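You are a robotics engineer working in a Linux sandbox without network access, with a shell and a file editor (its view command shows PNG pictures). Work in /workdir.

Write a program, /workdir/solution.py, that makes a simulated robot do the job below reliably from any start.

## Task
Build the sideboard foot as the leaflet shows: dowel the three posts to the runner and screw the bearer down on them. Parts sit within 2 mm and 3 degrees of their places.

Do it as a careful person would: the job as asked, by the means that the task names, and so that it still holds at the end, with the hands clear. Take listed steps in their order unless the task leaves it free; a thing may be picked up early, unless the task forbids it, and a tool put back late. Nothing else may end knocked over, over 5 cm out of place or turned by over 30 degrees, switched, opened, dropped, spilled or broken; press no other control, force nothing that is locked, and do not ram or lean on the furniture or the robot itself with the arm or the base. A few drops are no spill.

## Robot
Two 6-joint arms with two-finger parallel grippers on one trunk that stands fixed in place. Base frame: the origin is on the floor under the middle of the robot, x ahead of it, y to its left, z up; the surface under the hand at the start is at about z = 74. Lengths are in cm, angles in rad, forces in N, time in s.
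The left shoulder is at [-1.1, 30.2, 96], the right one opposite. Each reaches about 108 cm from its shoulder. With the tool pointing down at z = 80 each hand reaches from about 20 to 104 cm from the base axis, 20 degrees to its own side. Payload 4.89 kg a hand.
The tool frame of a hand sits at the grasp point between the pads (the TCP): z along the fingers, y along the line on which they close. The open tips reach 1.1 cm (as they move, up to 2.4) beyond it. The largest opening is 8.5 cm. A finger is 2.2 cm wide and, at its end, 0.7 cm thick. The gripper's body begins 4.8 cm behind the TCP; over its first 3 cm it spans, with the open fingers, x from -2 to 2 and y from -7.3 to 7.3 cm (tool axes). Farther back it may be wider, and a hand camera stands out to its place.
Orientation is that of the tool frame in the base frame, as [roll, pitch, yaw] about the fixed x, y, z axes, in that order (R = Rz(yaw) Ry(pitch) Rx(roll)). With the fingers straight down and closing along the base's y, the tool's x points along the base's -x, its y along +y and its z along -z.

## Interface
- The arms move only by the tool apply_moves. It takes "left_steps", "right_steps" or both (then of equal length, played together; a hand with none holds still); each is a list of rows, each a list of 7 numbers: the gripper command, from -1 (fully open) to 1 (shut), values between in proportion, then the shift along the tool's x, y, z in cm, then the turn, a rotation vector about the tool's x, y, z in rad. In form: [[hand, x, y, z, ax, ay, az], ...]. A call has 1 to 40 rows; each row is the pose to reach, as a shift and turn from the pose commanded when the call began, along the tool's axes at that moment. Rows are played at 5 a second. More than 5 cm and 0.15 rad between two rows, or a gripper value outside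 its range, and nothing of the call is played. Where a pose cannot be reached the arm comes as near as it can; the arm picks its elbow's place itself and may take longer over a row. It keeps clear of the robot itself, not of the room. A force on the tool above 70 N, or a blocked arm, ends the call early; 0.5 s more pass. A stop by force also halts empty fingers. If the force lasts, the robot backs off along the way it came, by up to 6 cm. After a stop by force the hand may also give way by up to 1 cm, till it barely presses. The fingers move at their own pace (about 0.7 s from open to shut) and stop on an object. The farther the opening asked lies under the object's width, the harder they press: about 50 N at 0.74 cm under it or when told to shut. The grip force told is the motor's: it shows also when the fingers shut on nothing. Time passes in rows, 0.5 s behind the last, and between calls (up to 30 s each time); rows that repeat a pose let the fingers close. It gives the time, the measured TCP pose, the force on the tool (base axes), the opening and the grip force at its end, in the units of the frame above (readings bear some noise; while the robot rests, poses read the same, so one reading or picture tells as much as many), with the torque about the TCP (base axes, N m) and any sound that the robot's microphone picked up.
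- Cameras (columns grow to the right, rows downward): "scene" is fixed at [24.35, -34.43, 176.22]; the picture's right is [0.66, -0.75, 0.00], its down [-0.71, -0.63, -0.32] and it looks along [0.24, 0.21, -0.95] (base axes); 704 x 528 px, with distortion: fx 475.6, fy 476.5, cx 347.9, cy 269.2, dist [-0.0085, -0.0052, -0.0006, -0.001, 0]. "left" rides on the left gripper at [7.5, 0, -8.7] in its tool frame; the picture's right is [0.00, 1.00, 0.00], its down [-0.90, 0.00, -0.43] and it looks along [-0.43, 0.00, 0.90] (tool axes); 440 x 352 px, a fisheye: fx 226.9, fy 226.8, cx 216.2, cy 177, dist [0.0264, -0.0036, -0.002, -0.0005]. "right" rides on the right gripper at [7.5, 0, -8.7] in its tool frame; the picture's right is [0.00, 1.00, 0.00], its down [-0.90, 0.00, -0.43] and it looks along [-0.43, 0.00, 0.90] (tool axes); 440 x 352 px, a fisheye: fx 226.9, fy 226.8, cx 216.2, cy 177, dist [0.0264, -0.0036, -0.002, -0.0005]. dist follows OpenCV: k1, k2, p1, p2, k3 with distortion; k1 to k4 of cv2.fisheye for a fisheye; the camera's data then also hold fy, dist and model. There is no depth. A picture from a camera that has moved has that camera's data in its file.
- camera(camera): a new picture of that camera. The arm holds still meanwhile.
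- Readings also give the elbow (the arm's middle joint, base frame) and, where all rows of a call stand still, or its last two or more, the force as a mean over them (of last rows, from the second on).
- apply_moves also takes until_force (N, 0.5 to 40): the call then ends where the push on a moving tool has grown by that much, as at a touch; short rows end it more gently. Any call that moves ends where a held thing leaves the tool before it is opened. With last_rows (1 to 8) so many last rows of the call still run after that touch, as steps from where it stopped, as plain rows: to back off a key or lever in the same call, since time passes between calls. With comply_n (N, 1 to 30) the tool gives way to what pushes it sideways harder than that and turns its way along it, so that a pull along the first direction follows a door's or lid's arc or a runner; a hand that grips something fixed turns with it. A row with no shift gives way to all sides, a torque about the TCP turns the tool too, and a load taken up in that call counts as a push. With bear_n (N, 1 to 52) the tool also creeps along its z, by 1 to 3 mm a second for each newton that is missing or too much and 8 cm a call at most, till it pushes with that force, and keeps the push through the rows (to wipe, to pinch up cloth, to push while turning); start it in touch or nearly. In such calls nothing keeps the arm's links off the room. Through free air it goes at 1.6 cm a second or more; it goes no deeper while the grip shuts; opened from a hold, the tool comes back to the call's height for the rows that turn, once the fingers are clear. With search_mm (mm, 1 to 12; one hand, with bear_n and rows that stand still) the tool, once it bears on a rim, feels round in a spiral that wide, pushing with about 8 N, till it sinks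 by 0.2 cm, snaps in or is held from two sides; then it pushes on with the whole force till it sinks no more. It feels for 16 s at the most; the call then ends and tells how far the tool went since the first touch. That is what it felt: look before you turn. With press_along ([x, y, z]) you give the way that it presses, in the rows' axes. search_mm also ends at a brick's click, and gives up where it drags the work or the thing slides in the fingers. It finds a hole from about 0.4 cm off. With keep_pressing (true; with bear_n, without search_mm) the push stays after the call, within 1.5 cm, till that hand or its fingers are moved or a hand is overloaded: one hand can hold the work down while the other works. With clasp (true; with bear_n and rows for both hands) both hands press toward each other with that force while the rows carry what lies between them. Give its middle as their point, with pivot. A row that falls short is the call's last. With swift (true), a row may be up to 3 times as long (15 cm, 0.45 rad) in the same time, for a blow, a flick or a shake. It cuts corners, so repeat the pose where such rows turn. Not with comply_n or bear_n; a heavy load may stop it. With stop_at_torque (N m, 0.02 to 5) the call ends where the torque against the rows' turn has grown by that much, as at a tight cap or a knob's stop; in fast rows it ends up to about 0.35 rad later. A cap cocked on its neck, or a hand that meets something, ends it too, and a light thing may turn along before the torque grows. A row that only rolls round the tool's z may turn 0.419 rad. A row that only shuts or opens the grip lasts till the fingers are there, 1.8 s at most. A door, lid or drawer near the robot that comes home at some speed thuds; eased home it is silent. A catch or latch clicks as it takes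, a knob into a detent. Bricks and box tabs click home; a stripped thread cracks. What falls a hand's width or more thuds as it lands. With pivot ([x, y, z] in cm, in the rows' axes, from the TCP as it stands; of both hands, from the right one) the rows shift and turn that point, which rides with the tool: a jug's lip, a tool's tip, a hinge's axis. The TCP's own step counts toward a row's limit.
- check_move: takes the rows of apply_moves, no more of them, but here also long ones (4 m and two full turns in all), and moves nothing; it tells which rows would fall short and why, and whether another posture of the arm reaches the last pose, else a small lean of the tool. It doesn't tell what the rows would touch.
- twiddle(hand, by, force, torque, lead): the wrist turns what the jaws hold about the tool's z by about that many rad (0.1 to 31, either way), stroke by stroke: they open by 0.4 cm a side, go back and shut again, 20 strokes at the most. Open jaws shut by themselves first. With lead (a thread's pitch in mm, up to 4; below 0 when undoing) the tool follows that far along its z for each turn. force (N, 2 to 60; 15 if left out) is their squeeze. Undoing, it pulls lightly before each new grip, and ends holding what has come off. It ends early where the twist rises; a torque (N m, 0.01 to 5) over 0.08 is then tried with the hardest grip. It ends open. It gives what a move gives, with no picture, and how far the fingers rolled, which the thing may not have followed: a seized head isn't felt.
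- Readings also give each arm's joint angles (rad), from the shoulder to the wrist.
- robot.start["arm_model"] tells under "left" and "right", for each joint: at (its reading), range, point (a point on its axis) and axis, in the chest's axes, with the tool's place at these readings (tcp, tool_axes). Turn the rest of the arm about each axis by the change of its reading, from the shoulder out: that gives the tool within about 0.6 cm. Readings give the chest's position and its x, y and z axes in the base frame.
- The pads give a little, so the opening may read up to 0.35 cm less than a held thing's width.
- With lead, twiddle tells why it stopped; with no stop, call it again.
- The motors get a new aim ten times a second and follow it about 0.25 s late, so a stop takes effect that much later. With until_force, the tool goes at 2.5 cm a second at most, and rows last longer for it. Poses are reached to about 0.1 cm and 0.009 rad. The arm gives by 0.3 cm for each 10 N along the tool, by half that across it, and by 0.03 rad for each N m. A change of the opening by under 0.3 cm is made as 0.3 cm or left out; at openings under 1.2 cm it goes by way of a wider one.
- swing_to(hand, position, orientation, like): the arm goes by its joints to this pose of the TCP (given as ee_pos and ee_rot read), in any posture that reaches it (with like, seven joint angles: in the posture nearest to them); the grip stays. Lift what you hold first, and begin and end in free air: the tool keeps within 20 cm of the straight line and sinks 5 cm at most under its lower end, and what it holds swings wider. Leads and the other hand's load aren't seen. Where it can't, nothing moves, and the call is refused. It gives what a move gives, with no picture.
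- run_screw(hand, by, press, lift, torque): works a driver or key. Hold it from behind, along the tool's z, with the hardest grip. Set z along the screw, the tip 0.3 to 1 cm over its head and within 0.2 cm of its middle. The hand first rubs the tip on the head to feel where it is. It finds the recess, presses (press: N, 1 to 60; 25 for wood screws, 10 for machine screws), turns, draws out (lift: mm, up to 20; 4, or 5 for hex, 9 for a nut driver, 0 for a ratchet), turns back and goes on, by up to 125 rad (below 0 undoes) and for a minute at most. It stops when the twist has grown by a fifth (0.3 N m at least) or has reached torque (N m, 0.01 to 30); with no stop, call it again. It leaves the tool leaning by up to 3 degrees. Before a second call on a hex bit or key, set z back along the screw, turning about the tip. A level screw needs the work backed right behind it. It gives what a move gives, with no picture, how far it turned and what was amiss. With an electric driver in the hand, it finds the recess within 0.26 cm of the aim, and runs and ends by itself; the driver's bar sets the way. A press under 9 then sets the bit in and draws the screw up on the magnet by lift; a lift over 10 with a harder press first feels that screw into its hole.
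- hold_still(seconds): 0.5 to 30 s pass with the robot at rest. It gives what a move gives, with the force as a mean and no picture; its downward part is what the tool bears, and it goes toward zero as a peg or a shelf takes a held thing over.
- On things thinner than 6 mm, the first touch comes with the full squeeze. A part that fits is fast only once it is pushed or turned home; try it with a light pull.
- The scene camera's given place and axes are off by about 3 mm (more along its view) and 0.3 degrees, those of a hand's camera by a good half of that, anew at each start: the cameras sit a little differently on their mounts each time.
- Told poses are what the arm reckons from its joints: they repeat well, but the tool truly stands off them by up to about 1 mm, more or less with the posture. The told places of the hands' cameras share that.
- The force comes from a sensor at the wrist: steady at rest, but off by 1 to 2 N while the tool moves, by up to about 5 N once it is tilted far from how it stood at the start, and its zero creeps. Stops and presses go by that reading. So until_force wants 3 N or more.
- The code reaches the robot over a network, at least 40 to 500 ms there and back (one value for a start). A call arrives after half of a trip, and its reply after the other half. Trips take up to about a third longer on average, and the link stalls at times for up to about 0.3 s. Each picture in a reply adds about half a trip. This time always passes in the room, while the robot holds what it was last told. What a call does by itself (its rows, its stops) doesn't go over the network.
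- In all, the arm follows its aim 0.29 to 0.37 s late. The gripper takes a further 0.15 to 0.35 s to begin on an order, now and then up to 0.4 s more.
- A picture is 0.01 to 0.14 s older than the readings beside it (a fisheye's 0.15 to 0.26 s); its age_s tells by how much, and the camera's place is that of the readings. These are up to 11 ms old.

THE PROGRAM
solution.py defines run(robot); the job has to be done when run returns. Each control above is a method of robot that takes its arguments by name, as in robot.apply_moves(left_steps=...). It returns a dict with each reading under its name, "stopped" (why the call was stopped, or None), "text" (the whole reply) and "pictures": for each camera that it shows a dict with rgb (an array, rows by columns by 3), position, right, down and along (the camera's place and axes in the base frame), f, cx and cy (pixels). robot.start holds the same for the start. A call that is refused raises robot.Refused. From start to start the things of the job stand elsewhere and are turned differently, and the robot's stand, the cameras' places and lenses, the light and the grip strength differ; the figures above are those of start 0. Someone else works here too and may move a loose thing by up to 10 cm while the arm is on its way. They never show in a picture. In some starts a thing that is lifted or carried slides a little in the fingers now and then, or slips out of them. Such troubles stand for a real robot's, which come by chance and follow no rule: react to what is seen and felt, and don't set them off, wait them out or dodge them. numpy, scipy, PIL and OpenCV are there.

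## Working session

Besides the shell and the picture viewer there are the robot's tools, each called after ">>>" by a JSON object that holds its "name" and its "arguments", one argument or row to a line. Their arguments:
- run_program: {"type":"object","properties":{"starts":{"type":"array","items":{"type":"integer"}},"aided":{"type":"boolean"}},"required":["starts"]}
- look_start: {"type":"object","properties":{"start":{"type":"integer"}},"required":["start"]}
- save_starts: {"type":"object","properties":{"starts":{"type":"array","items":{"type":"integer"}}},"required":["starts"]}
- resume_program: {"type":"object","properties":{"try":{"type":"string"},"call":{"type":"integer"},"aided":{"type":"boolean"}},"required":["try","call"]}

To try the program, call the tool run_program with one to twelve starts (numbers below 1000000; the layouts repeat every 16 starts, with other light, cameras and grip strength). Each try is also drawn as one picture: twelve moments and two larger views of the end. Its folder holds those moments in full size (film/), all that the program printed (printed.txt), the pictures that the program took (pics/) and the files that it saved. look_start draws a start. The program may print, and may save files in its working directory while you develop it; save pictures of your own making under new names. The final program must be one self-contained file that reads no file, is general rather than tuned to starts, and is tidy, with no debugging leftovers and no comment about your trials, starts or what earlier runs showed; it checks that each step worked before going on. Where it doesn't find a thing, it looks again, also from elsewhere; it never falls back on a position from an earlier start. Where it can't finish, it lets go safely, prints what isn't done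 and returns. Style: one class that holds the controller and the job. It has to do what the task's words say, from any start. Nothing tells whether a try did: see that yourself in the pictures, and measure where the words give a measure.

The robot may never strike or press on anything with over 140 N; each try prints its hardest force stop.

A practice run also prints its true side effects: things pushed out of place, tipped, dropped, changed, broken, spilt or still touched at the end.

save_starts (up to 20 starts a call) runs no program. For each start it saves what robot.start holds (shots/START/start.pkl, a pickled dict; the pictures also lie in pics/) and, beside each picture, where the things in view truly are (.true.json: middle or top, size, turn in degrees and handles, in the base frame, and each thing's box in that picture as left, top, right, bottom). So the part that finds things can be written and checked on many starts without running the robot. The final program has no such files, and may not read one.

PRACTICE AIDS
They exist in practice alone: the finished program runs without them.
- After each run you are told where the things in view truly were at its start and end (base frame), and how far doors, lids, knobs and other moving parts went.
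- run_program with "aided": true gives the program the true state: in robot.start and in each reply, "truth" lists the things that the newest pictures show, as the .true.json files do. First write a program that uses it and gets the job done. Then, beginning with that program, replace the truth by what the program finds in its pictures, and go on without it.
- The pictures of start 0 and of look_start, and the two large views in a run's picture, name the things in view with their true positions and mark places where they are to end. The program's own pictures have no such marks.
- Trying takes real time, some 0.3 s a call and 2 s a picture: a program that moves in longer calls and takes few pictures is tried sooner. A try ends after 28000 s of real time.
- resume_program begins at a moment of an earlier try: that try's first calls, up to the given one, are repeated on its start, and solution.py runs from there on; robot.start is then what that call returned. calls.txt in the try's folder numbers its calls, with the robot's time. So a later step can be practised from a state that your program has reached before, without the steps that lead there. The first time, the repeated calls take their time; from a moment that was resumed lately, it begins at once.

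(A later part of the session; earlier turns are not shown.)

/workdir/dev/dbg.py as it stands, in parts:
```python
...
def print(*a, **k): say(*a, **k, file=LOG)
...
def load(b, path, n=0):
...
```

```bash
cd /workdir; for d in runs/058*; do echo "== $d"; grep -E "BPRE|BERR|INJECT|STEP (9|1[0-4])|run_driver|Stopped|built" $d/log.txt | cut -c1-220; done
```

```text
== runs/058_start176
STEP 9 lay the bearer on the posts
BPRE along +0.00 L -0.02 R +0.09 calls 12 in_hand [-0.   0.   1.4]
BERR along +0.03 L -0.10 R +0.07 -> 0.102
BPRE along -0.01 L -0.03 R +0.02 calls 3 in_hand [-0.04  0.05  1.4 ]
BERR along +0.02 L +0.04 R +0.08 -> 0.084
STEP 10 drive the right screw
#283 t532 r run_driver<take_screw<set_screw<persist<pers [ 48.4  -37.9   99.73] rot [178.83   0.8  114.14] F [-0.6  0.7 -3.4] w 4.2 g 43 
#292 t617 r run_driver<drive_screw<set_screw<persist<per [ 56.57 -22.15 106.08] rot [179.92   0.52 180.04] F [ 0.   0.4 -3.5] w 4.2 g 43 the bit has found no recess
BERR along +0.14 L +0.07 R +0.15 -> 0.210
BPRE along +0.05 L -0.02 R +0.01 calls 4 in_hand [-0.03  0.    1.4 ]
BERR along +0.06 L -0.06 R +0.08 -> 0.097
BPRE along -0.02 L +0.05 R -0.02 calls 4 in_hand [-0.01 -0.01  1.4 ]
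BERR along -0.01 L +0.03 R +0.02 -> 0.035
#334 t722 r run_driver<drive_screw<set_screw<persist<per [ 56.28 -22.03 103.38] rot [ 179.58    0.74 -178.72] F [ 0.2  1.  -5.1] w 4.2 g 43 the twist has grown
STEP 11 drive the left screw
#344 t767 r run_driver<take_screw<set_screw<set_left_scr [ 44.82 -43.42  99.73] rot [ 179.98   -0.34 -179.81] F [ 0.3  0.5 -1.9] w 4.2 g 44 
#353 t808 r run_driver<drive_screw<set_screw<set_left_sc [ 52.46   2.96 103.33] rot [-179.92    0.4  -178.43] F [ 0.4  0.5 -3.6] w 4.2 g 44 the twist has grown
STEP 12 drive the middle screw
#367 t860 r run_driver<take_screw<set_middle_screw<persi [ 46.66 -46.86  99.67] rot [179.69   2.46 179.81] F [ 0.3  0.1 -3.6] w 4.2 g 43 
#386 t920 r run_driver<drive_screw<set_middle_screw<pers [ 54.    -9.56 103.41] rot [ 180.04    3.09 -177.92] F [ 0.1 -0.2 -2.8] w 4.2 g 43 the twist has grown
STEP 13 put the driver back
STEP 14 check the foot
The foot is built.
== runs/058_start179
STEP 9 lay the bearer on the posts
STEP 9 lay the bearer on the posts
BPRE along -0.03 L -0.01 R +0.01 calls 3 in_hand [-0.01  0.    1.4 ]
BERR along -0.05 L -0.03 R -0.01 -> 0.056
STEP 10 drive the right screw
#285 t551 r run_driver<take_screw<set_screw<persist<pers [ 35.05 -30.85  99.74] rot [-179.81    0.   -179.92] F [ 0.3  0.3 -3.3] w 4.2 g 44 
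#295 t599 r run_driver<drive_screw<set_screw<persist<per [ 42.49 -15.91 103.28] rot [-179.92    0.29 -178.32] F [ 0.9  0.1 -2.7] w 4.2 g 44 the twist has grown
STEP 11 drive the left screw
#305 t655 r run_driver<take_screw<set_screw<set_left_scr [ 34.14 -37.59  99.63] rot [179.92   0.11 114.2 ] F [ 0.3 -0.3 -3.1] w 4.2 g 44 
#314 t706 r run_driver<drive_screw<set_screw<set_left_sc [ 43.42   9.06 103.22] rot [-179.92    0.69 -178.32] F [ 0.8 -0.2 -3.6] w 4.2 g 44 the twist has grown
STEP 12 drive the middle screw
#324 t764 r run_driver<take_screw<set_middle_screw<persi [ 37.93 -39.49  99.75] rot [-179.92   -0.11  114.2 ] F [ 0.5 -0.1 -3.4] w 4.2 g 44 
#341 t831 r run_driver<drive_screw<set_middle_screw<pers [ 42.92  -3.53 103.2 ] rot [ 179.81    0.11 -178.6 ] F [ 0.8  0.  -4. ] w 4.2 g 45 the twist has grown
STEP 13 put the driver back
STEP 14 check the foot
The foot is built.
== runs/058_start190
STEP 9 lay the bearer on the posts
BPRE along +0.00 L +0.06 R -0.03 calls 8 in_hand [-0.   0.   1.4]
BERR along +0.04 L +0.14 R -0.03 -> 0.142
BPRE along +0.02 L +0.05 R -0.04 calls 6 in_hand [ 0.05 -0.04  1.4 ]
BERR along -0.02 L -0.01 R +0.11 -> 0.110
BPRE along +0.01 L +0.01 R +0.08 calls 15 in_hand [-0.   -0.08  1.4 ]
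BERR along -0.00 L -0.02 R +0.10 -> 0.099
STEP 10 drive the right screw
#297 t601 r run_driver<take_screw<set_screw<persist<pers [ 31.75 -33.22  99.58] rot [179.75   0.   114.08] F [ 0.1  0.5 -3.7] w 4.2 g 53 
#306 t648 r run_driver<drive_screw<set_screw<persist<per [ 45.11 -19.69 103.26] rot [ 179.81    1.2  -178.43] F [-0.2  0.3 -3. ] w 4.2 g 52 the twist has grown
STEP 11 drive the left screw
#317 t707 r run_driver<take_screw<set_screw<set_left_scr [ 31.11 -39.64  99.85] rot [179.69   0.97 114.31] F [-0.1  1.2 -3.7] w 4.2 g 52 
#326 t756 r run_driver<drive_screw<set_screw<set_left_sc [ 43.66   5.11 103.24] rot [ 179.29    1.32 -178.83] F [-0.2  0.6 -3.5] w 4.2 g 53 the twist has grown
STEP 12 drive the middle screw
#337 t815 r run_driver<take_screw<set_middle_screw<persi [ 34.93 -41.43  99.82] rot [179.64   0.52 114.08] F [-0.2  0.4 -3.1] w 4.2 g 53 
#357 t881 r run_driver<drive_screw<set_middle_screw<pers [ 44.58  -7.21 103.34] rot [-180.04    0.92 -178.49] F [-0.4  0.2 -3. ] w 4.2 g 53 the twist has grown
STEP 13 put the driver back
STEP 14 check the foot
The foot is built.
== runs/058_start193
STEP 9 lay the bearer on the posts
BPRE along -0.02 L +0.04 R +0.03 calls 3 in_hand [-0.02  0.    1.4 ]
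BERR along -0.07 L -0.06 R -0.08 -> 0.105
BPRE along +0.00 L +0.01 R +0.04 calls 4 in_hand [-0.02  0.1   1.4 ]
BERR along +0.06 L -0.06 R -0.10 -> 0.114
BPRE along -0.00 L -0.00 R -0.02 calls 3 in_hand [-0.01  0.15  1.4 ]
BERR along +0.00 L +0.07 R +0.04 -> 0.066
BPRE along +0.00 L +0.05 R -0.04 calls 6 in_hand [-0.01  0.    1.4 ]
BERR along +0.06 L -0.04 R -0.18 -> 0.186
BPRE along +0.01 L -0.05 R +0.03 calls 10 in_hand [0.04 0.12 1.4 ]
BERR along -0.02 L -0.07 R +0.07 -> 0.071
INJECTED
BERR along -0.02 L -0.29 R +0.05 -> 0.286
STEP 10 drive the right screw
#322 t619 r run_driver<take_screw<set_screw<persist<pers [ 37.11 -30.47  99.63] rot [179.81   0.23 113.8 ] F [ 0.3  0.5 -2.9] w 4.2 g 40 
#333 t667 r run_driver<drive_screw<set_screw<persist<per [ 55.9  -19.79 103.23] rot [-180.04    0.69 -178.2 ] F [ 0.3  0.9 -2. ] w 4.2 g 41 the twist has grown
STEP 11 drive the left screw
#344 t715 r run_driver<take_screw<set_screw<set_left_scr [ 33.49 -36.15  99.53] rot [180.04   0.   179.92] F [ 0.4  0.9 -2.7] w 4.2 g 41 
#353 t799 r run_driver<drive_screw<set_screw<set_left_sc [ 48.51   3.89 105.91] rot [180.04   0.17 179.92] F [ 0.4  1.2 -1.9] w 4.2 g 40 the bit has found no recess
#360 t877 r run_driver<drive_screw<set_screw<set_left_sc [ 48.41   3.86 105.94] rot [180.04   0.06 179.92] F [ 0.9  1.  -2. ] w 4.2 g 41 the bit has found no recess
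#367 t973 r run_driver<drive_screw<set_screw<set_left_sc [ 48.73   3.94 105.92] rot [-179.81   -0.11 -179.92] F [ 0.1  1.1 -1.3] w 4.2 g 40 the bit has found no recess
#374 t1053 r run_driver<drive_screw<set_screw<set_left_sc [ 48.36   4.04 107.37] rot [ 179.12    0.29 -179.81] F [ 0.1  0.7 -1.3] w 4.2 g 40 the bit has left its recess
#381 t1086 r run_driver<drive_screw<set_screw<set_left_sc [ 48.92   3.98 102.65] rot [ 179.52    0.11 -177.4 ] F [ 0.7  1.4 -4.2] w 4.2 g 40 the twist has grown
STEP 12 drive the middle screw
#394 t1132 r run_driver<take_screw<set_middle_screw<persi [ 36.13 -39.44  99.45] rot [179.81   0.4  179.92] F [-0.3  0.9 -2.2] w 4.2 g 41 
#425 t1208 r run_driver<drive_screw<set_middle_screw<pers [ 51.23  -5.17 103.18] rot [-179.92    0.97 -178.83] F [ 0.   0.6 -1.9] w 4.2 g 40 the twist has grown
STEP 13 put the driver back
STEP 14 check the foot
The foot is built.
```

```bash
cd /workdir; awk '/STEP 9/,/STEP 10/' runs/058_start193/log.txt | cut -c1-200 | head -150
```

```text
STEP 9 lay the bearer on the posts
#231 t417 l travel<watch<set_bearer [57.22 -6.35 91.02] F [ 0.  -0.6 -0.2] w 0.0 g 34 
#232 pic l watch<set_bearer<persist<persist 
   fit runner q0.90 n[182 230] m0 d [-0.01 -0.11  0.  ] [ 0.   0.  -0.1] err [-0.17 -0.03  0.  ] fit_thing<best<watch<set_beare
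   fit runner q0.89 n[180 231] m0 d [-0.01 -0.11  0.  ] [ 0.   0.  -0.1] err [-0.17 -0.03  0.  ] fit_thing<best<watch<set_beare
#233 t419 l travel<watch<take_bearer<true_bearer [44.33 -5.62 90.95] F [ 0.  -0.3 -0.1] w 7.48 g 0 
#234 pic l watch<take_bearer<true_bearer<true_bearer<set_bearer 
   fit bearer q1.00 n[84 56] m3 d [-0.18  0.13  0.  ] [ 0.   0.  -0.1] err [-0.15  0.09 -0.  ] fit_thing<best<watch<take_bear
   fit bearer q1.00 n[84 56] m3 d [-0.18  0.13  0.  ] [ 0.   0.  -0.1] err [-0.15  0.09 -0.  ] fit_thing<best<watch<take_bear
#235 t424 l travel<close_on<take_bearer<true_bearer<true [39.43 -5.14 81.76] F [-0.3 -0.2 -0.1] w 7.48 g 0 
#236 t427 l lower<close_on<take_bearer<true_bearer<true_ [39.48 -5.18 76.25] F [-0.6 -0.5  0.1] w 7.48 g 0 
#237 t428 l settle<close_on<take_bearer<true_bearer<true [39.55 -5.13 76.24] F [ 0.1 -0.4  0.1] w 7.48 g 0 
#238 t431 l jaws<close_on<take_bearer<true_bearer<true_b [39.55 -5.14 76.26] F [-0.8 -0.7  0.8] w 5.0 g 41 
#239 pic l take_bearer<true_bearer<true_bearer<set_bearer<persist 
   fit bearer q0.75 n[22  4] m1 d [ 0.02 -0.05  0.  ] [ 0.   0.  -0.1] err [-0.11  0.07 -0.  ] fit_thing<take_bearer<true_bea
#240 t432 l bring_bearer<true_bearer<true_bearer<set_bea [39.59 -5.12 77.77] F [-0.3 -0.4 -2.6] w 5.0 g 41 
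#241 t434 l travel<bring_bearer<true_bearer<true_bearer< [ 41.79 -10.88  77.73] F [-0.8 -0.5 -2.1] w 5.0 g 42 
#242 t436 l bring_bearer<true_bearer<true_bearer<set_bea [52.37 -7.77 87.38] F [-0.8 -0.5 -2.4] w 5.0 g 41 
#243 t437 l lower<bring_bearer<true_bearer<true_bearer<s [52.36 -7.78 85.65] F [-0.2 -0.4 -2.3] w 5.0 g 42 
#244 t440 l lower<bring_bearer<true_bearer<true_bearer<s [52.37 -7.81 84.9 ] F [-0.4 -1.  -1.7] w 5.0 g 42 TOUCH
#245 t442 l slide_bearer<slide_bearer<true_bearer<true_b [52.47 -7.73 85.03] F [-0.4 -0.7 -2.4] w 5.0 g 41 
#246 t444 l jaws<let_go<slide_bearer<slide_bearer<true_b [52.47 -7.73 85.03] F [-0.9 -0.5 -0.6] w 7.52 g 0 
#247 t445 l slide_bearer<slide_bearer<true_bearer<true_b [52.42 -7.7  90.01] F [-0.1 -1.3 -0.7] w 7.52 g 0 
BPRE along -0.02 L +0.04 R +0.03 calls 3 in_hand [-0.02  0.    1.4 ]
#248 t449 l travel<watch<watch_bearer<true_bearer [57.29 -6.29 93.32] F [-0.1 -1.1 -0.1] w 7.52 g 0 
#249 pic l watch<watch_bearer<true_bearer<true_bearer<set_bearer 
   fit bearer q0.99 n[56 44] m3 d [-0.07 -0.07  0.  ] [ 0.  0. -0.] err [-0.15  0.12 -0.  ] fit_thing<best<watch<watch_bea
   fit bearer q0.99 n[56 44] m3 d [-0.08 -0.07  0.  ] [ 0.  0. -0.] err [-0.15  0.12 -0.  ] fit_thing<best<watch<watch_bea
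BERR along -0.07 L -0.06 R -0.08 -> 0.105
#250 t451 l travel<watch<take_bearer<true_bearer [57.18 -6.34 93.35] F [-0.7 -0.4 -0.5] w 7.52 g 0 
#251 pic l watch<take_bearer<true_bearer<true_bearer<set_bearer 
   fit bearer q1.00 n[56 44] m3 d [0.01 0.01 0.  ] [ 0.  0. -0.] err [-0.14  0.12 -0.  ] fit_thing<best<watch<take_bear
   fit bearer q1.00 n[56 44] m3 d [0.01 0.01 0.  ] [ 0.  0. -0.] err [-0.14  0.12 -0.  ] fit_thing<best<watch<take_bear
#252 t456 l travel<close_on<take_bearer<true_bearer<true [52.39 -7.64 90.36] F [-1.  -0.7  0.2] w 7.52 g 0 
#253 t459 l lower<close_on<take_bearer<true_bearer<true_ [52.42 -7.69 84.88] F [-0.3 -0.7 -0.2] w 7.52 g 0 
#254 t461 l jaws<close_on<take_bearer<true_bearer<true_b [52.42 -7.69 84.89] F [-0.1 -0.8  0.2] w 5.0 g 42 
#255 pic l take_bearer<true_bearer<true_bearer<set_bearer<persist 
   fit bearer q0.61 n[21  4] m1 d [ 0.01 -0.1   0.  ] [0.  0.  0.4] err [-0.23  0.08 -0.  ] fit_thing<take_bearer<true_bea
#256 t463 l slide_bearer<slide_bearer<true_bearer<true_b [52.57 -7.72 84.92] F [-0.5 -1.  -1.3] w 5.0 g 42 
#257 t464 l settle<slide_bearer<slide_bearer<true_bearer [52.56 -7.72 84.93] F [-0.5 -1.1 -1.6] w 5.0 g 42 
#258 t466 l jaws<let_go<slide_bearer<slide_bearer<true_b [52.48 -7.77 85.03] F [-0.6 -0.4 -0.5] w 7.52 g 0 
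#259 t467 l slide_bearer<slide_bearer<true_bearer<true_b [52.5  -7.69 90.03] F [-0.2 -0.7 -1.2] w 7.52 g 0 
BPRE along +0.00 L +0.01 R +0.04 calls 4 in_hand [-0.02  0.1   1.4 ]
#260 t471 l travel<watch<watch_bearer<true_bearer [57.26 -6.33 93.36] F [-0.7 -0.9 -1. ] w 7.52 g 0 
#261 pic l watch<watch_bearer<true_bearer<true_bearer<set_bearer 
   fit bearer q0.99 n[56 44] m3 d [ 0.06 -0.08  0.  ] [ 0.   0.  -0.1] err [-0.13  0.09 -0.  ] fit_thing<best<watch<watch_bea
   fit bearer q1.00 n[56 44] m3 d [ 0.06 -0.08  0.  ] [ 0.   0.  -0.1] err [-0.13  0.09 -0.  ] fit_thing<best<watch<watch_bea
BERR along +0.06 L -0.06 R -0.10 -> 0.114
#262 t473 l travel<watch<take_bearer<true_bearer [57.17 -6.39 93.38] F [-0.5 -1.  -0.6] w 7.52 g 0 
#263 pic l watch<take_bearer<true_bearer<true_bearer<set_bearer 
   fit bearer q1.00 n[56 44] m3 d [0.01 0.02 0.  ] [ 0.  0. -0.] err [-0.11  0.09 -0.  ] fit_thing<best<watch<take_bear
   fit bearer q1.00 n[56 44] m3 d [0.01 0.02 0.  ] [ 0.  0. -0.] err [-0.11  0.09 -0.  ] fit_thing<best<watch<take_bear
#264 t477 l travel<close_on<take_bearer<true_bearer<true [52.39 -7.8  90.31] F [-0.8 -1.3 -0.5] w 7.52 g 0 
#265 t480 l lower<close_on<take_bearer<true_bearer<true_ [52.45 -7.82 84.92] F [-0.8 -0.5 -0.3] w 7.52 g 0 
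#266 t482 l settle<close_on<take_bearer<true_bearer<true [52.29 -7.78 84.92] F [ 0.1 -0.6 -0.1] w 7.52 g 0 
#267 t483 l settle<close_on<take_bearer<true_bearer<true [52.44 -7.81 84.93] F [-0.5 -0.8 -0.5] w 7.52 g 0 
#268 t485 l jaws<close_on<take_bearer<true_bearer<true_b [52.43 -7.81 84.94] F [-1.4  0.3  2. ] w 5.0 g 42 
#269 pic l take_bearer<true_bearer<true_bearer<set_bearer<persist 
   fit bearer q0.63 n[21  4] m1 d [-0.07 -0.12  0.  ] [0.  0.  0.5] err [-0.25  0.12 -0.  ] fit_thing<take_bearer<true_bea
#270 t487 l slide_bearer<slide_bearer<true_bearer<true_b [52.57 -7.7  84.97] F [-0.7 -1.  -2.3] w 5.0 g 41 
#271 t489 l jaws<let_go<slide_bearer<slide_bearer<true_b [52.62 -7.7  85.11] F [-0.7 -0.6 -0.3] w 7.52 g 0 
#272 t490 l slide_bearer<slide_bearer<true_bearer<true_b [52.57 -7.68 90.06] F [-0.2 -0.5 -0.7] w 7.52 g 0 
BPRE along -0.00 L -0.00 R -0.02 calls 3 in_hand [-0.01  0.15  1.4 ]
#273 t494 l travel<watch<watch_bearer<true_bearer [57.26 -6.33 93.31] F [-1.2 -0.9 -0.5] w 7.52 g 0 
#274 pic l watch<watch_bearer<true_bearer<true_bearer<set_bearer 
   fit bearer q1.00 n[56 44] m3 d [0.   0.05 0.  ] [ 0.   0.  -0.1] err [-0.22  0.08 -0.  ] fit_thing<best<watch<watch_bea
   fit bearer q1.00 n[56 44] m3 d [0.   0.05 0.  ] [ 0.   0.  -0.1] err [-0.22  0.08 -0.  ] fit_thing<best<watch<watch_bea
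BERR along +0.00 L +0.07 R +0.04 -> 0.066
#275 t496 l travel<watch<take_bearer<true_bearer [57.34 -6.29 93.32] F [-0.8 -0.8 -0.3] w 7.52 g 0 
#276 pic l watch<take_bearer<true_bearer<true_bearer<set_bearer 
   fit bearer q1.00 n[56 44] m3 d [-0.03 -0.    0.  ] [0. 0. 0.] err [-0.23  0.11 -0.  ] fit_thing<best<watch<take_bear
   fit bearer q1.00 n[56 44] m3 d [-0.03 -0.    0.  ] [0. 0. 0.] err [-0.23  0.11 -0.  ] fit_thing<best<watch<take_bear
#277 t500 l travel<close_on<take_bearer<true_bearer<true [52.5  -7.67 90.4 ] F [-0.2 -0.4 -0.4] w 7.52 g 0 
#278 t504 l lower<close_on<take_bearer<true_bearer<true_ [52.52 -7.68 84.91] F [-0.3 -0.1 -0.1] w 7.52 g 0 
#279 t506 l jaws<close_on<take_bearer<true_bearer<true_b [52.52 -7.69 84.92] F [-0.4 -1.3  3.5] w 5.0 g 41 
#280 pic l take_bearer<true_bearer<true_bearer<set_bearer<persist 
   fit bearer q0.66 n[22  4] m1 d [-0.02 -0.1   0.  ] [0.  0.  0.4] err [-0.24  0.11 -0.  ] fit_thing<take_bearer<true_bea
#281 t507 l slide_bearer<slide_bearer<true_bearer<true_b [52.32 -7.81 84.98] F [-0.5 -0.8 -1.8] w 5.0 g 41 
#282 t508 l settle<slide_bearer<slide_bearer<true_bearer [52.33 -7.81 85.02] F [-0.4 -0.7 -2. ] w 5.0 g 42 
#283 t510 l settle<slide_bearer<slide_bearer<true_bearer [52.29 -7.69 84.95] F [-0.7 -0.6 -2.2] w 5.0 g 42 
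#284 t511 l settle<slide_bearer<slide_bearer<true_bearer [52.33 -7.78 85.  ] F [ 0.  -0.8 -1.7] w 5.0 g 41 
#285 t513 l jaws<let_go<slide_bearer<slide_bearer<true_b [52.34 -7.78 85.03] F [-0.7 -1.   0.3] w 7.52 g 0 
#286 t514 l slide_bearer<slide_bearer<true_bearer<true_b [52.33 -7.77 90.02] F [-0.5 -0.9 -0.4] w 7.52 g 0 
BPRE along +0.00 L +0.05 R -0.04 calls 6 in_hand [-0.01  0.    1.4 ]
#287 t518 l travel<watch<watch_bearer<true_bearer [57.1  -6.32 93.36] F [-0.5 -1.2 -0.2] w 7.52 g 0 
#288 pic l watch<watch_bearer<true_bearer<true_bearer<set_bearer 
   fit bearer q0.99 n[56 44] m3 d [ 0.06 -0.11  0.  ] [ 0.   0.  -0.3] err [-0.17  0.05 -0.  ] fit_thing<best<watch<watch_bea
   fit bearer q0.99 n[56 44] m3 d [ 0.06 -0.11  0.  ] [ 0.   0.  -0.3] err [-0.17  0.05 -0.  ] fit_thing<best<watch<watch_bea
BERR along +0.06 L -0.04 R -0.18 -> 0.186
#289 t520 l travel<watch<take_bearer<true_bearer [57.02 -6.39 93.37] F [ 0.  -0.4 -0.1] w 7.52 g 0 
#290 pic l watch<take_bearer<true_bearer<true_bearer<set_bearer 
   fit bearer q0.99 n[56 44] m3 d [-0.01  0.03  0.  ] [ 0.  0. -0.] err [-0.15  0.06 -0.  ] fit_thing<best<watch<take_bear
   fit bearer q0.99 n[56 44] m3 d [-0.01  0.03  0.  ] [ 0.  0. -0.] err [-0.15  0.06 -0.  ] fit_thing<best<watch<take_bear
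#291 t524 l travel<close_on<take_bearer<true_bearer<true [52.31 -7.84 90.41] F [-0.6 -0.1 -0.5] w 7.52 g 0 
#292 t527 l lower<close_on<take_bearer<true_bearer<true_ [52.3  -7.79 84.88] F [ 0.1 -1.2 -0.2] w 7.52 g 0 
#293 t530 l jaws<close_on<take_bearer<true_bearer<true_b [52.3  -7.79 84.9 ] F [-1.  -1.4  0.8] w 5.0 g 42 
#294 pic l take_bearer<true_bearer<true_bearer<set_bearer<persist 
   fit bearer q0.51 n[21  4] m1 d [-0.06 -0.15  0.  ] [0.  0.  0.7] err [-0.31  0.08 -0.  ] fit_thing<take_bearer<true_bea
#295 t532 l slide_bearer<slide_bearer<true_bearer<true_b [52.47 -7.68 84.96] F [-0.8 -0.9 -2. ] w 5.0 g 41 
#296 t533 l settle<slide_bearer<slide_bearer<true_bearer [52.47 -7.68 84.97] F [-0.6 -0.9 -2.6] w 5.0 g 42 
#297 t534 l settle<slide_bearer<slide_bearer<true_bearer [52.39 -7.73 85.  ] F [-0.1 -0.3 -2.4] w 5.0 g 42 
#298 t535 l settle<slide_bearer<slide_bearer<true_bearer [52.34 -7.63 84.97] F [-0.8 -0.2 -2.8] w 5.0 g 42 
#299 t536 l settle<slide_bearer<slide_bearer<true_bearer [52.39 -7.71 84.99] F [-0.6 -0.4 -2.8] w 5.0 g 42 
#300 t538 l settle<slide_bearer<slide_bearer<true_bearer [52.39 -7.7  84.99] F [-0.3 -0.9 -2.9] w 5.0 g 42 
#301 t539 l settle<slide_bearer<slide_bearer<true_bearer [52.48 -7.67 84.94] F [-0.6 -0.3 -2.6] w 5.0 g 41 
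#302 t540 l settle<slide_bearer<slide_bearer<true_bearer [52.41 -7.71 84.97] F [-0.3 -0.3 -2.5] w 5.0 g 41 
#303 t542 l jaws<let_go<slide_bearer<slide_bearer<true_b [52.41 -7.72 85.  ] F [ 0.1 -0.1  0. ] w 7.52 g 0 
#304 t543 l slide_bearer<slide_bearer<true_bearer<true_b [52.39 -7.73 89.97] F [-0.3 -1.1 -1.2] w 7.52 g 0 
BPRE along +0.01 L -0.05 R +0.03 calls 10 in_hand [0.04 0.12 1.4 ]
#305 t547 l travel<watch<watch_bearer<true_bearer [57.14 -6.27 93.38] F [-0.4 -0.7 -0.3] w 7.52 g 0 
#306 pic l watch<watch_bearer<true_bearer<true_bearer<set_bearer 
   fit bearer q1.00 n[56 44] m3 d [-0.02  0.    0.  ] [0.  0.  0.3] err [-0.19  0.06 -0.  ] fit_thing<best<watch<watch_bea
   fit bearer q1.00 n[56 44] m3 d [-0.02  0.    0.  ] [0.  0.  0.3] err [-0.19  0.06 -0.  ] fit_thing<best<watch<watch_bea
BERR along -0.02 L -0.07 R +0.07 -> 0.071
INJECTED
BERR along -0.02 L -0.29 R +0.05 -> 0.286
STATE 10 call 306
STEP 10 drive the right screw
```

```bash
cd /workdir; sed -n 1,110p dev/a_vision.py
```

```text
"""Builds the sideboard foot: dowels and posts on the runner, the bearer screwed down on them.

Lengths are in cm, angles in rad, forces in N. A pose is a 4 x 4 matrix in the base frame. A part's
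frame has its origin in the middle of its box, x along its length and z up.
"""
from collections import namedtuple
from functools import partial
from itertools import product
from types import SimpleNamespace as Record

import cv2
import numpy as np
from scipy import ndimage
from scipy.interpolate import RegularGridInterpolator
from scipy.optimize import least_squares
from scipy.spatial.transform import Rotation

BENCH = 74.0
BENCH_TINT = np.array([0.84, 1.0, 1.12])
AREA = (16.0, 84.0, -66.0, 46.0)                 # the searched part of the bench: x from, to, y from, to

Part = namedtuple('Part', 'name size marks mark_radius layer edged', defaults=((), 0.0, 'solid', True))
RUNNER = Part('runner', (36.0, 5.0, 2.6), (-14.1, -10.9, 0.0, 10.9, 14.1), 0.38)
BEARER = Part('bearer', (33.0, 5.0, 1.8), (-12.5, 0.0, 12.5), 0.24)
WIDE = Part('wide post', (5.6, 3.6, 6.0), (0.0,), 0.15, 'pale')
NARROW = Part('narrow post', (4.0, 3.6, 6.0), (0.0,), 0.15, 'pale')
DOWEL = Part('dowel', (0.8, 0.8, 3.0))
STAND = Part('stand', (12.0, 6.0, 3.9))
BLOCK = Part('tool block', (19.0, 7.0, 7.0), (), 0.45)
DRIVER = Part('driver', (3.95, 3.95, 10.4))
HAND_DRIVER = Part('hand driver', (3.4, 3.4, 13.0), edged=False)
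DRIVER_SEAT = 4.2                                # from the middle of the block to each tool's hole
COUNTERSINK = 0.1                                # how deep under the bearer's top its holes show
VOXEL = 0.3
ON_BENCH = (3.0, 3.0, 0, 0, 0, 0.5)              # a fit's slack for a thing that rests flat
TUMBLED = (1.0, 1.0, 1.0, 0.4, 0.4, 0.4)         # and for one that may lie any way
COARSE, FINE = (10, 6, 4, 2.5, 2), (3, 2.5, 2)   # how many pixels off a fit looks for edges, round by round


# ---------------------------------------------------------------------------------------- geometry

def pose(position=(0, 0, 0), turn=(0, 0, 0)):
    """The pose with this position and rotation vector."""
    out = np.eye(4)
    out[:3, :3] = Rotation.from_rotvec(turn).as_matrix()
    out[:3, 3] = position
    return out


def upright(x, y, z, yaw):
    return pose((x, y, z), (0, 0, yaw))


def inverse(frame):
    return np.linalg.inv(frame)


def carry(frame, points):
    """Points given in a frame, in that frame's parent."""
    return np.asarray(points, float) @ frame[:3, :3].T + frame[:3, 3]


def turn_of(frame):
    return Rotation.from_matrix(frame[:3, :3]).as_rotvec()


def yaw_of(frame):
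    return np.arctan2(frame[1, 0], frame[0, 0])


def wrap(angle, period=2 * np.pi):
    return (angle + period / 2) % period - period / 2


def tip_reach(width):
    """How far the finger tips stand beyond the TCP at this opening."""
    return 2.4 - 5.7 * (1 - np.sqrt(1 - (width / 11.4 - 0.1) ** 2))


MOUNT = pose((7.5, 0, -8.7), (0, -0.4455, 0)) @ pose(turn=(0, 0, np.pi / 2))   # a hand's camera in the tool frame


# ---------------------------------------------------------------------------------------- pictures

def project(view, points, frame=None):
    """Pixels of base-frame points in a fisheye view."""
    frame = view.frame if frame is None else frame
    local = (np.asarray(points, float) - frame[:3, 3]) @ frame[:3, :3]
    radius = np.hypot(local[..., 0], local[..., 1]) + 1e-9
    angle = np.minimum(np.arctan2(radius, local[..., 2]), 1.5)
    bent = angle * np.polyval([*view.dist[::-1], 1.0], angle ** 2)
    return local[..., :2] * (bent / radius)[..., None] * view.focal + view.centre


def cast(view, pixels, height):
    """Where the rays through these pixels meet the level plane at this height."""
    flat = (np.asarray(pixels, float) - view.centre) / view.focal
    bent = np.hypot(flat[..., 0], flat[..., 1]) + 1e-9
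    angle = bent
    for _ in range(5):
        angle = bent / np.polyval([*view.dist[::-1], 1.0], angle ** 2)
    rays = np.concatenate([flat * (np.sin(angle) / bent)[..., None], np.cos(angle)[..., None]], -1)
    rays = rays @ view.frame[:3, :3].T
    return view.frame[:3, 3] + rays * ((height - view.frame[2, 3]) / rays[..., 2])[..., None]


def sample(image, pixels):
    """The image at these pixels, zero outside it."""
    grid = np.asarray(pixels, np.float32)
    count = grid.size // 2
```

```bash
cd /workdir; awk '/STEP 11/,/STEP 12/' runs/058_start193/log.txt | cut -c1-260 | head -120; ls runs/058_start193 | tr '\n' ' '
```

```text
STEP 11 drive the left screw
#338 t674 r travel<watch<watch_slot<take_screw [ 38.51 -36.19 106.12] F [ 0.2  0.9 -2. ] w 4.2 g 40 
#339 pic r watch<watch_slot<take_screw<set_screw<set_left_screw TIP true [ 0.03  0.07 18.87] model [ 0.05  0.   18.85]
   fit stand q1.00 n[84 40] m0 d [0. 0. 0.] [0. 0. 0.] err [] fit_thing<best<watch<watch_slo
   fit stand q1.00 n[84 40] m0 d [-0.    0.01  0.  ] [0.  0.  0.1] err [] fit_thing<best<watch<watch_slo
#340 t676 r take_screw<set_screw<set_left_screw<persist [ 33.52 -36.09 103.59] F [ 0.8  1.3 -2.1] w 4.2 g 40 
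#341 t677 r bring_bit<take_screw<set_screw<set_left_scre [ 33.55 -36.13  99.39] F [ 0.5  1.  -2.1] w 4.2 g 41 
#342 t679 r lower<bring_bit<take_screw<set_screw<set_lef [ 33.53 -36.12  98.22] F [ 0.6  0.9 -1.9] w 4.2 g 40 
#343 t680 r settle<bring_bit<take_screw<set_screw<set_le [ 33.49 -36.02  98.22] F [ 0.7  1.  -2. ] w 4.2 g 40 
#344 t715 r run_driver<take_screw<set_screw<set_left_scr [ 33.49 -36.15  99.53] rot [180.04   0.   179.92] F [ 0.4  0.9 -2.7] w 4.2 g 41 
#345 t717 r take_screw<set_screw<set_left_screw [ 33.48 -36.14 102.52] F [ 0.3  0.6 -2.5] w 4.2 g 40 
#346 t718 r take_screw<set_screw<set_left_screw [ 33.48 -36.16 105.5 ] F [ 0.2  0.8 -2.7] w 4.2 g 40 
#347 t720 r travel<watch<watch_slot<take_screw [ 38.47 -36.04 106.08] F [ 0.8  0.4 -1.8] w 4.2 g 40 
#348 pic r watch<watch_slot<take_screw<set_screw<set_left_screw TIP true [ 0.07  0.05 18.93] model [-0.02  0.   18.84]
   fit stand q1.00 n[84 40] m0 d [-0.01 -0.01  0.  ] [0. 0. 0.] err [] fit_thing<best<watch<watch_slo
   fit stand q1.00 n[84 40] m0 d [-0.01 -0.01  0.  ] [0. 0. 0.] err [] fit_thing<best<watch<watch_slo
#349 t724 r travel<watch<drive_screw<set_screw [ 52.74   4.17 112.39] F [ 0.2  0.8 -2. ] w 4.2 g 40 
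#350 pic r watch<drive_screw<set_screw<set_left_screw TIP true [-0.01  0.04 18.84] model [ 0.02  0.   18.94]
   fit runner q0.89 n[84 46] m0 d [ 0.01 -0.01  0.  ] [0.  0.  0.3] err [-0.08 -0.16  0.  ] fit_thing<best<watch<drive_scr
   fit runner q0.90 n[84 46] m0 d [ 0.01 -0.01  0.  ] [0.  0.  0.3] err [-0.08 -0.16  0.  ] fit_thing<best<watch<drive_scr
#351 t726 r bring_bit<drive_screw<set_screw<set_left_scr [ 48.61   4.1  109.22] F [ 0.4  0.9 -2. ] w 4.2 g 40 
#352 t728 r lower<bring_bit<drive_screw<set_screw<set_le [ 48.65   4.1  108.01] F [ 0.   0.9 -1.6] w 4.2 g 40 
#353 t799 r run_driver<drive_screw<set_screw<set_left_sc [ 48.51   3.89 105.91] rot [180.04   0.17 179.92] F [ 0.4  1.2 -1.9] w 4.2 g 40 the bit has found no recess
#354 pic r drive_screw<set_screw<set_left_screw<persist<persist TIP true [ 0.02  0.02 18.86] model [-0.02  0.   18.92]
#355 t801 r rise<drive_screw<set_screw<set_left_screw [ 48.5    3.92 109.28] F [ 0.5  0.6 -2.2] w 4.2 g 40 
#356 t802 r travel<watch<drive_screw<set_screw [ 52.73   4.08 112.35] F [ 0.2  0.6 -1.9] w 4.2 g 40 
#357 pic r watch<drive_screw<set_screw<set_left_screw TIP true [ 0.    0.03 18.9 ] model [ 0.05  0.   18.87]
   fit runner q0.84 n[84 46] m0 d [-0.01 -0.05  0.  ] [0.  0.  0.1] err [-0.13 -0.16  0.  ] fit_thing<best<watch<drive_scr
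   fit runner q0.84 n[84 46] m0 d [-0.01 -0.05  0.  ] [0.  0.  0.1] err [-0.13 -0.16  0.  ] fit_thing<best<watch<drive_scr
#358 t805 r bring_bit<drive_screw<set_screw<set_left_scr [ 48.52   4.05 109.2 ] F [ 0.5  0.8 -1.7] w 4.2 g 40 
#359 t806 r lower<bring_bit<drive_screw<set_screw<set_le [ 48.52   4.06 107.98] F [ 0.1  1.2 -2. ] w 4.2 g 40 
#360 t877 r run_driver<drive_screw<set_screw<set_left_sc [ 48.41   3.86 105.94] rot [180.04   0.06 179.92] F [ 0.9  1.  -2. ] w 4.2 g 41 the bit has found no recess
#361 pic r drive_screw<set_screw<set_left_screw<persist<persist TIP true [-0.02  0.05 18.89] model [ 0.04  0.   18.9 ]
#362 t879 r rise<drive_screw<set_screw<set_left_screw [ 48.41   3.87 109.26] F [ 0.6  0.7 -2.2] w 4.2 g 40 
#363 t880 r travel<watch<drive_screw<set_screw [ 52.61   4.11 112.41] F [ 0.6  0.3 -1.4] w 4.2 g 40 
#364 pic r watch<drive_screw<set_screw<set_left_screw TIP true [-0.04 -0.   18.86] model [ 0.02  0.   18.91]
   fit runner q0.83 n[84 46] m0 d [-0.   -0.04  0.  ] [0.  0.  0.1] err [-0.17 -0.17  0.  ] fit_thing<best<watch<drive_scr
   fit runner q0.83 n[84 46] m0 d [-0.   -0.04  0.  ] [0.  0.  0.1] err [-0.17 -0.17  0.  ] fit_thing<best<watch<drive_scr
#365 t882 r bring_bit<drive_screw<set_screw<set_left_scr [ 48.71   4.05 109.24] F [ 0.3  0.8 -1.6] w 4.2 g 40 
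#366 t884 r lower<bring_bit<drive_screw<set_screw<set_le [ 48.7    4.05 108.05] F [ 0.4  0.7 -1.8] w 4.2 g 40 
#367 t973 r run_driver<drive_screw<set_screw<set_left_sc [ 48.73   3.94 105.92] rot [-179.81   -0.11 -179.92] F [ 0.1  1.1 -1.3] w 4.2 g 40 the bit has found no recess
#368 pic r drive_screw<set_screw<set_left_screw<persist<persist TIP true [ 0.09  0.03 18.87] model [ 0.02  0.   18.96]
#369 t974 r rise<drive_screw<set_screw<set_left_screw [ 48.71   3.94 109.32] F [ 0.5  1.2 -1.7] w 4.2 g 41 
#370 t976 r travel<watch<drive_screw<set_screw [ 52.53   4.04 112.47] F [ 0.   0.9 -2. ] w 4.2 g 40 
#371 pic r watch<drive_screw<set_screw<set_left_screw TIP true [ 0.04 -0.01 18.92] model [ 0.06  0.   18.99]
   fit runner q0.79 n[84 46] m0 d [-0.04  0.13  0.  ] [ 0.   0.  -0.5] err [-0.05 -0.09  0.  ] fit_thing<best<watch<drive_scr
   fit runner q0.80 n[84 46] m0 d [-0.04  0.13  0.  ] [ 0.   0.  -0.5] err [-0.06 -0.1   0.  ] fit_thing<best<watch<drive_scr
#372 t978 r bring_bit<drive_screw<set_screw<set_left_scr [ 48.38   4.21 109.2 ] F [ 0.2  0.9 -1.7] w 4.2 g 40 
#373 t980 r lower<bring_bit<drive_screw<set_screw<set_le [ 48.42   4.23 108.08] F [-0.4  0.3 -1.1] w 4.2 g 40 
#374 t1053 r run_driver<drive_screw<set_screw<set_left_sc [ 48.36   4.04 107.37] rot [ 179.12    0.29 -179.81] F [ 0.1  0.7 -1.3] w 4.2 g 40 the bit has left its recess
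#375 pic r drive_screw<set_screw<set_left_screw<persist<persist TIP true [ 0.01  0.06 18.77] model [-0.    0.   18.94]
#376 t1054 r rise<drive_screw<set_screw<set_left_screw [ 48.37   4.05 109.25] F [ 0.3  1.2 -1.8] w 4.2 g 40 
#377 t1056 r travel<watch<drive_screw<set_screw [ 52.77   4.06 112.41] F [-0.1  0.9 -1.7] w 4.2 g 40 
#378 pic r watch<drive_screw<set_screw<set_left_screw TIP true [ 0.07 -0.03 18.86] model [ 0.01  0.   18.91]
   fit runner q0.79 n[84 46] m0 d [ 0.09 -0.02  0.  ] [0. 0. 0.] err [-0.04 -0.19  0.  ] fit_thing<best<watch<drive_scr
   fit runner q0.80 n[84 46] m0 d [ 0.09 -0.02  0.  ] [0.  0.  0.1] err [-0.05 -0.19  0.  ] fit_thing<best<watch<drive_scr
#379 t1058 r bring_bit<drive_screw<set_screw<set_left_scr [ 49.02   3.98 109.3 ] F [-0.1  1.3 -1.3] w 4.2 g 40 
#380 t1060 r lower<bring_bit<drive_screw<set_screw<set_le [ 49.02   3.99 108.08] F [ 0.   1.4 -1.6] w 4.2 g 40 
#381 t1086 r run_driver<drive_screw<set_screw<set_left_sc [ 48.92   3.98 102.65] rot [ 179.52    0.11 -177.4 ] F [ 0.7  1.4 -4.2] w 4.2 g 40 the twist has grown
      | heard: click
#382 pic r drive_screw<set_screw<set_left_screw<persist<persist TIP true [ 0.   0.  18.8] model [ 0.02  0.   18.94]
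#383 t1088 r rise<drive_screw<set_screw<set_left_screw [ 48.92   3.96 109.29] F [-0.4  0.2 -6.9] w 4.2 g 40 
#384 t1090 r travel<drive_screw<set_screw<set_left_screw [ 52.87   3.94 112.35] F [-0.7  1.9 -5.1] w 4.2 g 41 
#385 pic r drive_screw<set_screw<set_left_screw<persist TIP true [ 0.08 -0.06 18.7 ] model [ 0.05  0.   18.77]
STATE 12 call 385
STEP 12 drive the middle screw
calls.txt film film.png log.txt pics printed.txt solution.py state_0.pkl state_1.pkl state_10.pkl state_11.pkl state_12.pkl state_13.pkl state_14.pkl state_2.pkl state_3.pkl state_4.pkl state_5.pkl state_6.pkl state_7.pkl state_8.pkl state_9.pkl v003.pkl v004.pkl v006.pkl v007.pkl v009.pkl v010.pkl v013.pkl v015.pkl v017.pkl v019.pkl v021.pkl v023.pkl v025.pkl v027.pkl v030.pkl v032.pkl v034.pkl v036.pkl v038.pkl v040.pkl v042.pkl v044.pkl v047.pkl v054.pkl v067.pkl v074.pkl v089.pkl v095.pkl v096.pkl v101.pkl v114.pkl v121.pkl v138.pkl v145.pkl v146.pkl v149.pkl v161.pkl v168.pkl v182.pkl v191.pkl v207.pkl v214.pkl v215.pkl v221.pkl v232.pkl v234.pkl v239.pkl v249.pkl v251.pkl v255.pkl v261.pkl v263.pkl v269.pkl v274.pkl v276.pkl v280.pkl v288.pkl v290.pkl v294.pkl v306.pkl v309.pkl v311.pkl v315.pkl v318.pkl v326.pkl v328.pkl v334.pkl v337.pkl v339.pkl v348.pkl v350.pkl v354.pkl v357.pkl v361.pkl v364.pkl v368.pkl v371.pkl v375.pkl v378.pkl v382.pkl v385.pkl v387.pkl v398.pkl v401.pkl v403.pkl v405.pkl v407.pkl v409.pkl v411.pkl v418.pkl v426.pkl v429.pkl v434.pkl v443.pkl v445.pkl v447.pkl v450.pkl v451.pkl v452.pkl 
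```

```bash
cd /workdir; cat > dev/t50.py <<'E'
import pickle,sys,glob,numpy as np
d=sys.argv[1]
for f in sorted(glob.glob(d+'/v*.pkl')):
    n=int(f[-7:-4])
    if n<int(sys.argv[2]): continue
    v=pickle.load(open(f,'rb')); T=v.get('truth') or []
    r=[t for t in T if t['name']=='foot runner']; b=[t for t in T if t['name']=='foot bearer']
    s=[(t['name'],t['centre'],t.get('tilt')) for t in T if 'screw' in t['name'] and 'driver' not in t['name'] and 'stand' not in t['name'] and t['centre'][2]>80]
    if b: print(n,v['who'][:30],'R',r and (r[0]['centre'],r[0].get('yaw')),'B',b[0]['centre'],b[0].get('yaw'),s)
E
python3 dev/t50.py runs/058_start193 300 | cut -c1-300
```

```text
306 watch<watch_bearer<true_bearer R ([52.6, -7.7, 75.3], -74.0) B [52.5, -7.8, 83.5] -73.0 []
309 watch<take_driver<take_screw<s R ([52.6, -7.7, 75.3], -74.0) B [52.5, -7.8, 83.5] -73.0 []
311 take_driver<take_screw<set_scr R ([52.6, -7.7, 75.3], -74.0) B [52.5, -7.8, 83.5] -73.0 []
315 take_driver<take_screw<set_scr R ([52.6, -7.7, 75.3], -74.0) B [52.5, -7.8, 83.5] -73.0 []
318 watch<watch_slot<take_screw<se R ([52.6, -7.7, 75.3], -74.0) B [52.5, -7.8, 83.5] -73.0 []
326 watch<watch_slot<take_screw<se R ([52.6, -7.7, 75.3], -74.0) B [52.5, -7.8, 83.5] -73.0 [('wood screw', [42.2, -30.5, 83.8], 0)]
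328 watch<drive_screw<set_screw<pe R ([52.6, -7.7, 75.3], -74.0) B [52.5, -7.8, 83.5] -73.0 [('wood screw', [59.9, -19.7, 91.5], 0)]
334 drive_screw<set_screw<persist< R ([52.6, -7.7, 75.3], -74.0) B [52.4, -7.8, 83.5] -73.0 [('wood screw', [56.1, -19.7, 82.2], 0)]
337 drive_screw<set_screw<persist< R ([52.6, -7.7, 75.3], -74.0) B [52.4, -7.8, 83.5] -73.0 [('wood screw', [56.1, -19.7, 82.2], 0)]
339 watch<watch_slot<take_screw<se R ([52.6, -7.7, 75.3], -74.0) B [52.4, -7.8, 83.5] -73.0 [('wood screw', [56.1, -19.7, 82.2], 0)]
348 watch<watch_slot<take_screw<se R ([52.6, -7.7, 75.3], -74.0) B [52.4, -7.8, 83.5] -73.0 [('wood screw', [38.4, -36.1, 85.2], 0), ('wood screw', [56.1, -19.7, 82.2], 0)]
350 watch<drive_screw<set_screw<se R ([52.6, -7.7, 75.3], -74.0) B [52.4, -7.8, 83.5] -73.0 [('wood screw', [52.7, 4.2, 91.6], 0), ('wood screw', [56.1, -19.7, 82.2], 0)]
354 drive_screw<set_screw<set_left R ([52.6, -7.7, 75.3], -74.0) B [52.4, -7.8, 83.5] -73.0 [('wood screw', [48.6, 4.0, 84.8], 4), ('wood screw', [56.1, -19.7, 82.3], 0)]
357 watch<drive_screw<set_screw<se R ([52.6, -7.7, 75.3], -74.0) B [52.4, -7.8, 83.5] -73.0 [('wood screw', [48.6, 4.0, 84.8], 4), ('wood screw', [56.1, -19.7, 82.3], 0)]
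361 drive_screw<set_screw<set_left R ([52.6, -7.7, 75.3], -74.0) B [52.4, -7.8, 83.5] -72.0 [('wood screw', [48.5, 4.0, 84.8], 5), ('wood screw', [56.1, -19.7, 82.3], 0)]
364 watch<drive_screw<set_screw<se R ([52.6, -7.7, 75.3], -74.0) B [52.4, -7.8, 83.5] -72.0 [('wood screw', [48.5, 4.0, 84.8], 4), ('wood screw', [56.1, -19.7, 82.3], 0)]
368 drive_screw<set_screw<set_left R ([52.6, -7.7, 75.3], -74.0) B [52.5, -7.8, 83.5] -73.0 [('wood screw', [48.7, 4.1, 84.8], 5), ('wood screw', [56.1, -19.7, 82.3], 0)]
371 watch<drive_screw<set_screw<se R ([52.6, -7.7, 75.3], -74.0) B [52.5, -7.8, 83.5] -73.0 [('wood screw', [48.7, 4.1, 84.8], 4), ('wood screw', [56.1, -19.7, 82.3], 0)]
375 drive_screw<set_screw<set_left R ([52.6, -7.7, 75.3], -74.0) B [52.5, -7.8, 83.5] -73.0 [('wood screw', [48.5, 5.8, 84.7], 87), ('wood screw', [56.1, -19.7, 82.3], 0)]
378 watch<drive_screw<set_screw<se R ([52.6, -7.7, 75.3], -74.0) B [52.5, -7.8, 83.5] -73.0 [('wood screw', [48.5, 5.8, 84.7], 87), ('wood screw', [56.1, -19.7, 82.3], 0)]
382 drive_screw<set_screw<set_left R ([52.5, -7.8, 75.3], -75.0) B [52.3, -7.8, 83.5] -74.0 [('wood screw', [48.3, 6.1, 84.6], 90), ('wood screw', [55.8, -19.8, 82.3], 0)]
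385 drive_screw<set_screw<set_left R ([51.5, -4.6, 79.2], -99.0) B [51.1, -6.4, 87.3] -98.0 [('wood screw', [52.9, 6.3, 91.9], 67), ('wood screw', [49.3, -18.2, 83.2], 13)]
387 watch<watch_slot<take_screw<se R ([51.5, -5.1, 75.3], -99.0) B [51.3, -5.1, 83.5] -98.0 [('wood screw', [52.4, 4.8, 84.7], 87), ('wood screw', [49.5, -17.4, 82.3], 0)]
398 watch<watch_slot<take_screw<se R ([51.5, -5.1, 75.3], -99.0) B [51.3, -5.1, 83.5] -98.0 [('wood screw', [52.4, 4.8, 84.7], 87), ('wood screw', [49.5, -17.4, 82.3], 0), ('wood screw', [41.1, -39.3, 83.9], 0)]
401 watch<set_middle_screw<persist R ([51.5, -5.1, 75.3], -99.0) B [51.3, -5.1, 83.5] -98.0 [('wood screw', [52.4, 4.8, 84.7], 87), ('wood screw', [49.5, -17.4, 82.3], 0), ('wood screw', [35.0, -34.7, 93.1], 0)]
403 look_around<find_again<watch<s R ([51.5, -5.1, 75.3], -99.0) B [51.3, -5.1, 83.5] -98.0 [('wood screw', [52.4, 4.8, 84.7], 87), ('wood screw', [49.5, -17.4, 82.3], 0), ('wood screw', [35.0, -34.7, 93.1], 0)]
405 look_around<find_again<watch<s R ([51.5, -5.1, 75.3], -99.0) B [51.3, -5.1, 83.5] -98.0 [('wood screw', [52.4, 4.8, 84.7], 87), ('wood screw', [49.5, -17.4, 82.3], 0), ('wood screw', [35.0, -34.7, 93.1], 0)]
407 look_around<find_again<watch<s R ([51.5, -5.1, 75.3], -99.0) B [51.3, -5.1, 83.5] -98.0 [('wood screw', [52.4, 4.8, 84.7], 87), ('wood screw', [49.5, -17.4, 82.3], 0), ('wood screw', [35.0, -34.7, 93.1], 0)]
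409 look_around<find_again<watch<s R ([51.5, -5.1, 75.3], -99.0) B [51.3, -5.1, 83.5] -98.0 [('wood screw', [52.4, 4.8, 84.7], 87), ('wood screw', [49.5, -17.4, 82.3], 0), ('wood screw', [35.0, -34.7, 93.1], 0)]
411 watch<set_middle_screw<persist R ([51.5, -5.1, 75.3], -99.0) B [51.3, -5.1, 83.5] -98.0 [('wood screw', [52.4, 4.8, 84.7], 87), ('wood screw', [49.5, -17.4, 82.3], 0), ('wood screw', [35.0, -34.7, 93.1], 0)]
418 watch<drive_screw<set_middle_s R ([51.4, -5.1, 75.3], -99.0) B [51.3, -5.1, 83.5] -98.0 [('wood screw', [52.4, 4.8, 84.7], 87), ('wood screw', [49.5, -17.4, 82.3], 0), ('wood screw', [55.1, -5.0, 91.6], 0)]
426 drive_screw<set_middle_screw<p R ([51.5, -5.1, 75.3], -98.0) B [51.4, -5.1, 83.5] -98.0 [('wood screw', [52.4, 4.8, 84.7], 87), ('wood screw', [49.6, -17.4, 82.2], 0), ('wood screw', [51.4, -5.1, 82.2], 0)]
429 drive_screw<set_middle_screw<p R ([51.5, -5.1, 75.3], -98.0) B [51.4, -5.1, 83.5] -98.0 [('wood screw', [52.4, 4.8, 84.7], 87), ('wood screw', [49.7, -17.4, 82.2], 0), ('wood screw', [51.4, -5.1, 82.2], 0)]
434 watch<return_driver<persist<pe R ([51.5, -5.1, 75.3], -98.0) B [51.4, -5.1, 83.5] -98.0 [('wood screw', [52.3, 4.8, 84.7], 87), ('wood screw', [49.7, -17.4, 82.2], 0), ('wood screw', [51.4, -5.1, 82.2], 0)]
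443 check_foot<persist<persist<fin R ([51.5, -5.1, 75.3], -98.0) B [51.4, -5.1, 83.5] -98.0 [('wood screw', [52.3, 4.8, 84.7], 87), ('wood screw', [49.7, -17.4, 82.2], 0), ('wood screw', [51.4, -5.1, 82.2], 0)]
445 check_foot<persist<persist<fin R ([51.5, -5.1, 75.3], -98.0) B [51.4, -5.1, 83.5] -98.0 [('wood screw', [52.3, 4.8, 84.7], 87), ('wood screw', [49.7, -17.4, 82.2], 0), ('wood screw', [51.4, -5.1, 82.2], 0)]
447 check_foot<persist<persist<fin R ([51.5, -5.1, 75.3], -98.0) B [51.4, -5.1, 83.5] -98.0 [('wood screw', [52.3, 4.8, 84.7], 87), ('wood screw', [49.7, -17.4, 82.2], 0), ('wood screw', [51.4, -5.1, 82.2], 0)]
450 finish R ([51.5, -5.1, 75.3], -98.0) B [51.4, -5.1, 83.5] -98.0 [('wood screw', [52.3, 4.8, 84.7], 87), ('wood screw', [49.7, -17.4, 82.2], 0), ('wood screw', [51.4, -5.1, 82.2], 0)]
451 finish R ([51.5, -5.1, 75.3], -98.0) B [51.4, -5.1, 83.5] -98.0 [('wood screw', [52.3, 4.8, 84.7], 87), ('wood screw', [49.7, -17.4, 82.2], 0), ('wood screw', [51.4, -5.1, 82.2], 0)]
452 finish R ([51.5, -5.1, 75.3], -98.0) B [51.4, -5.1, 83.5] -98.0 [('wood screw', [52.3, 4.8, 84.7], 87)]
```

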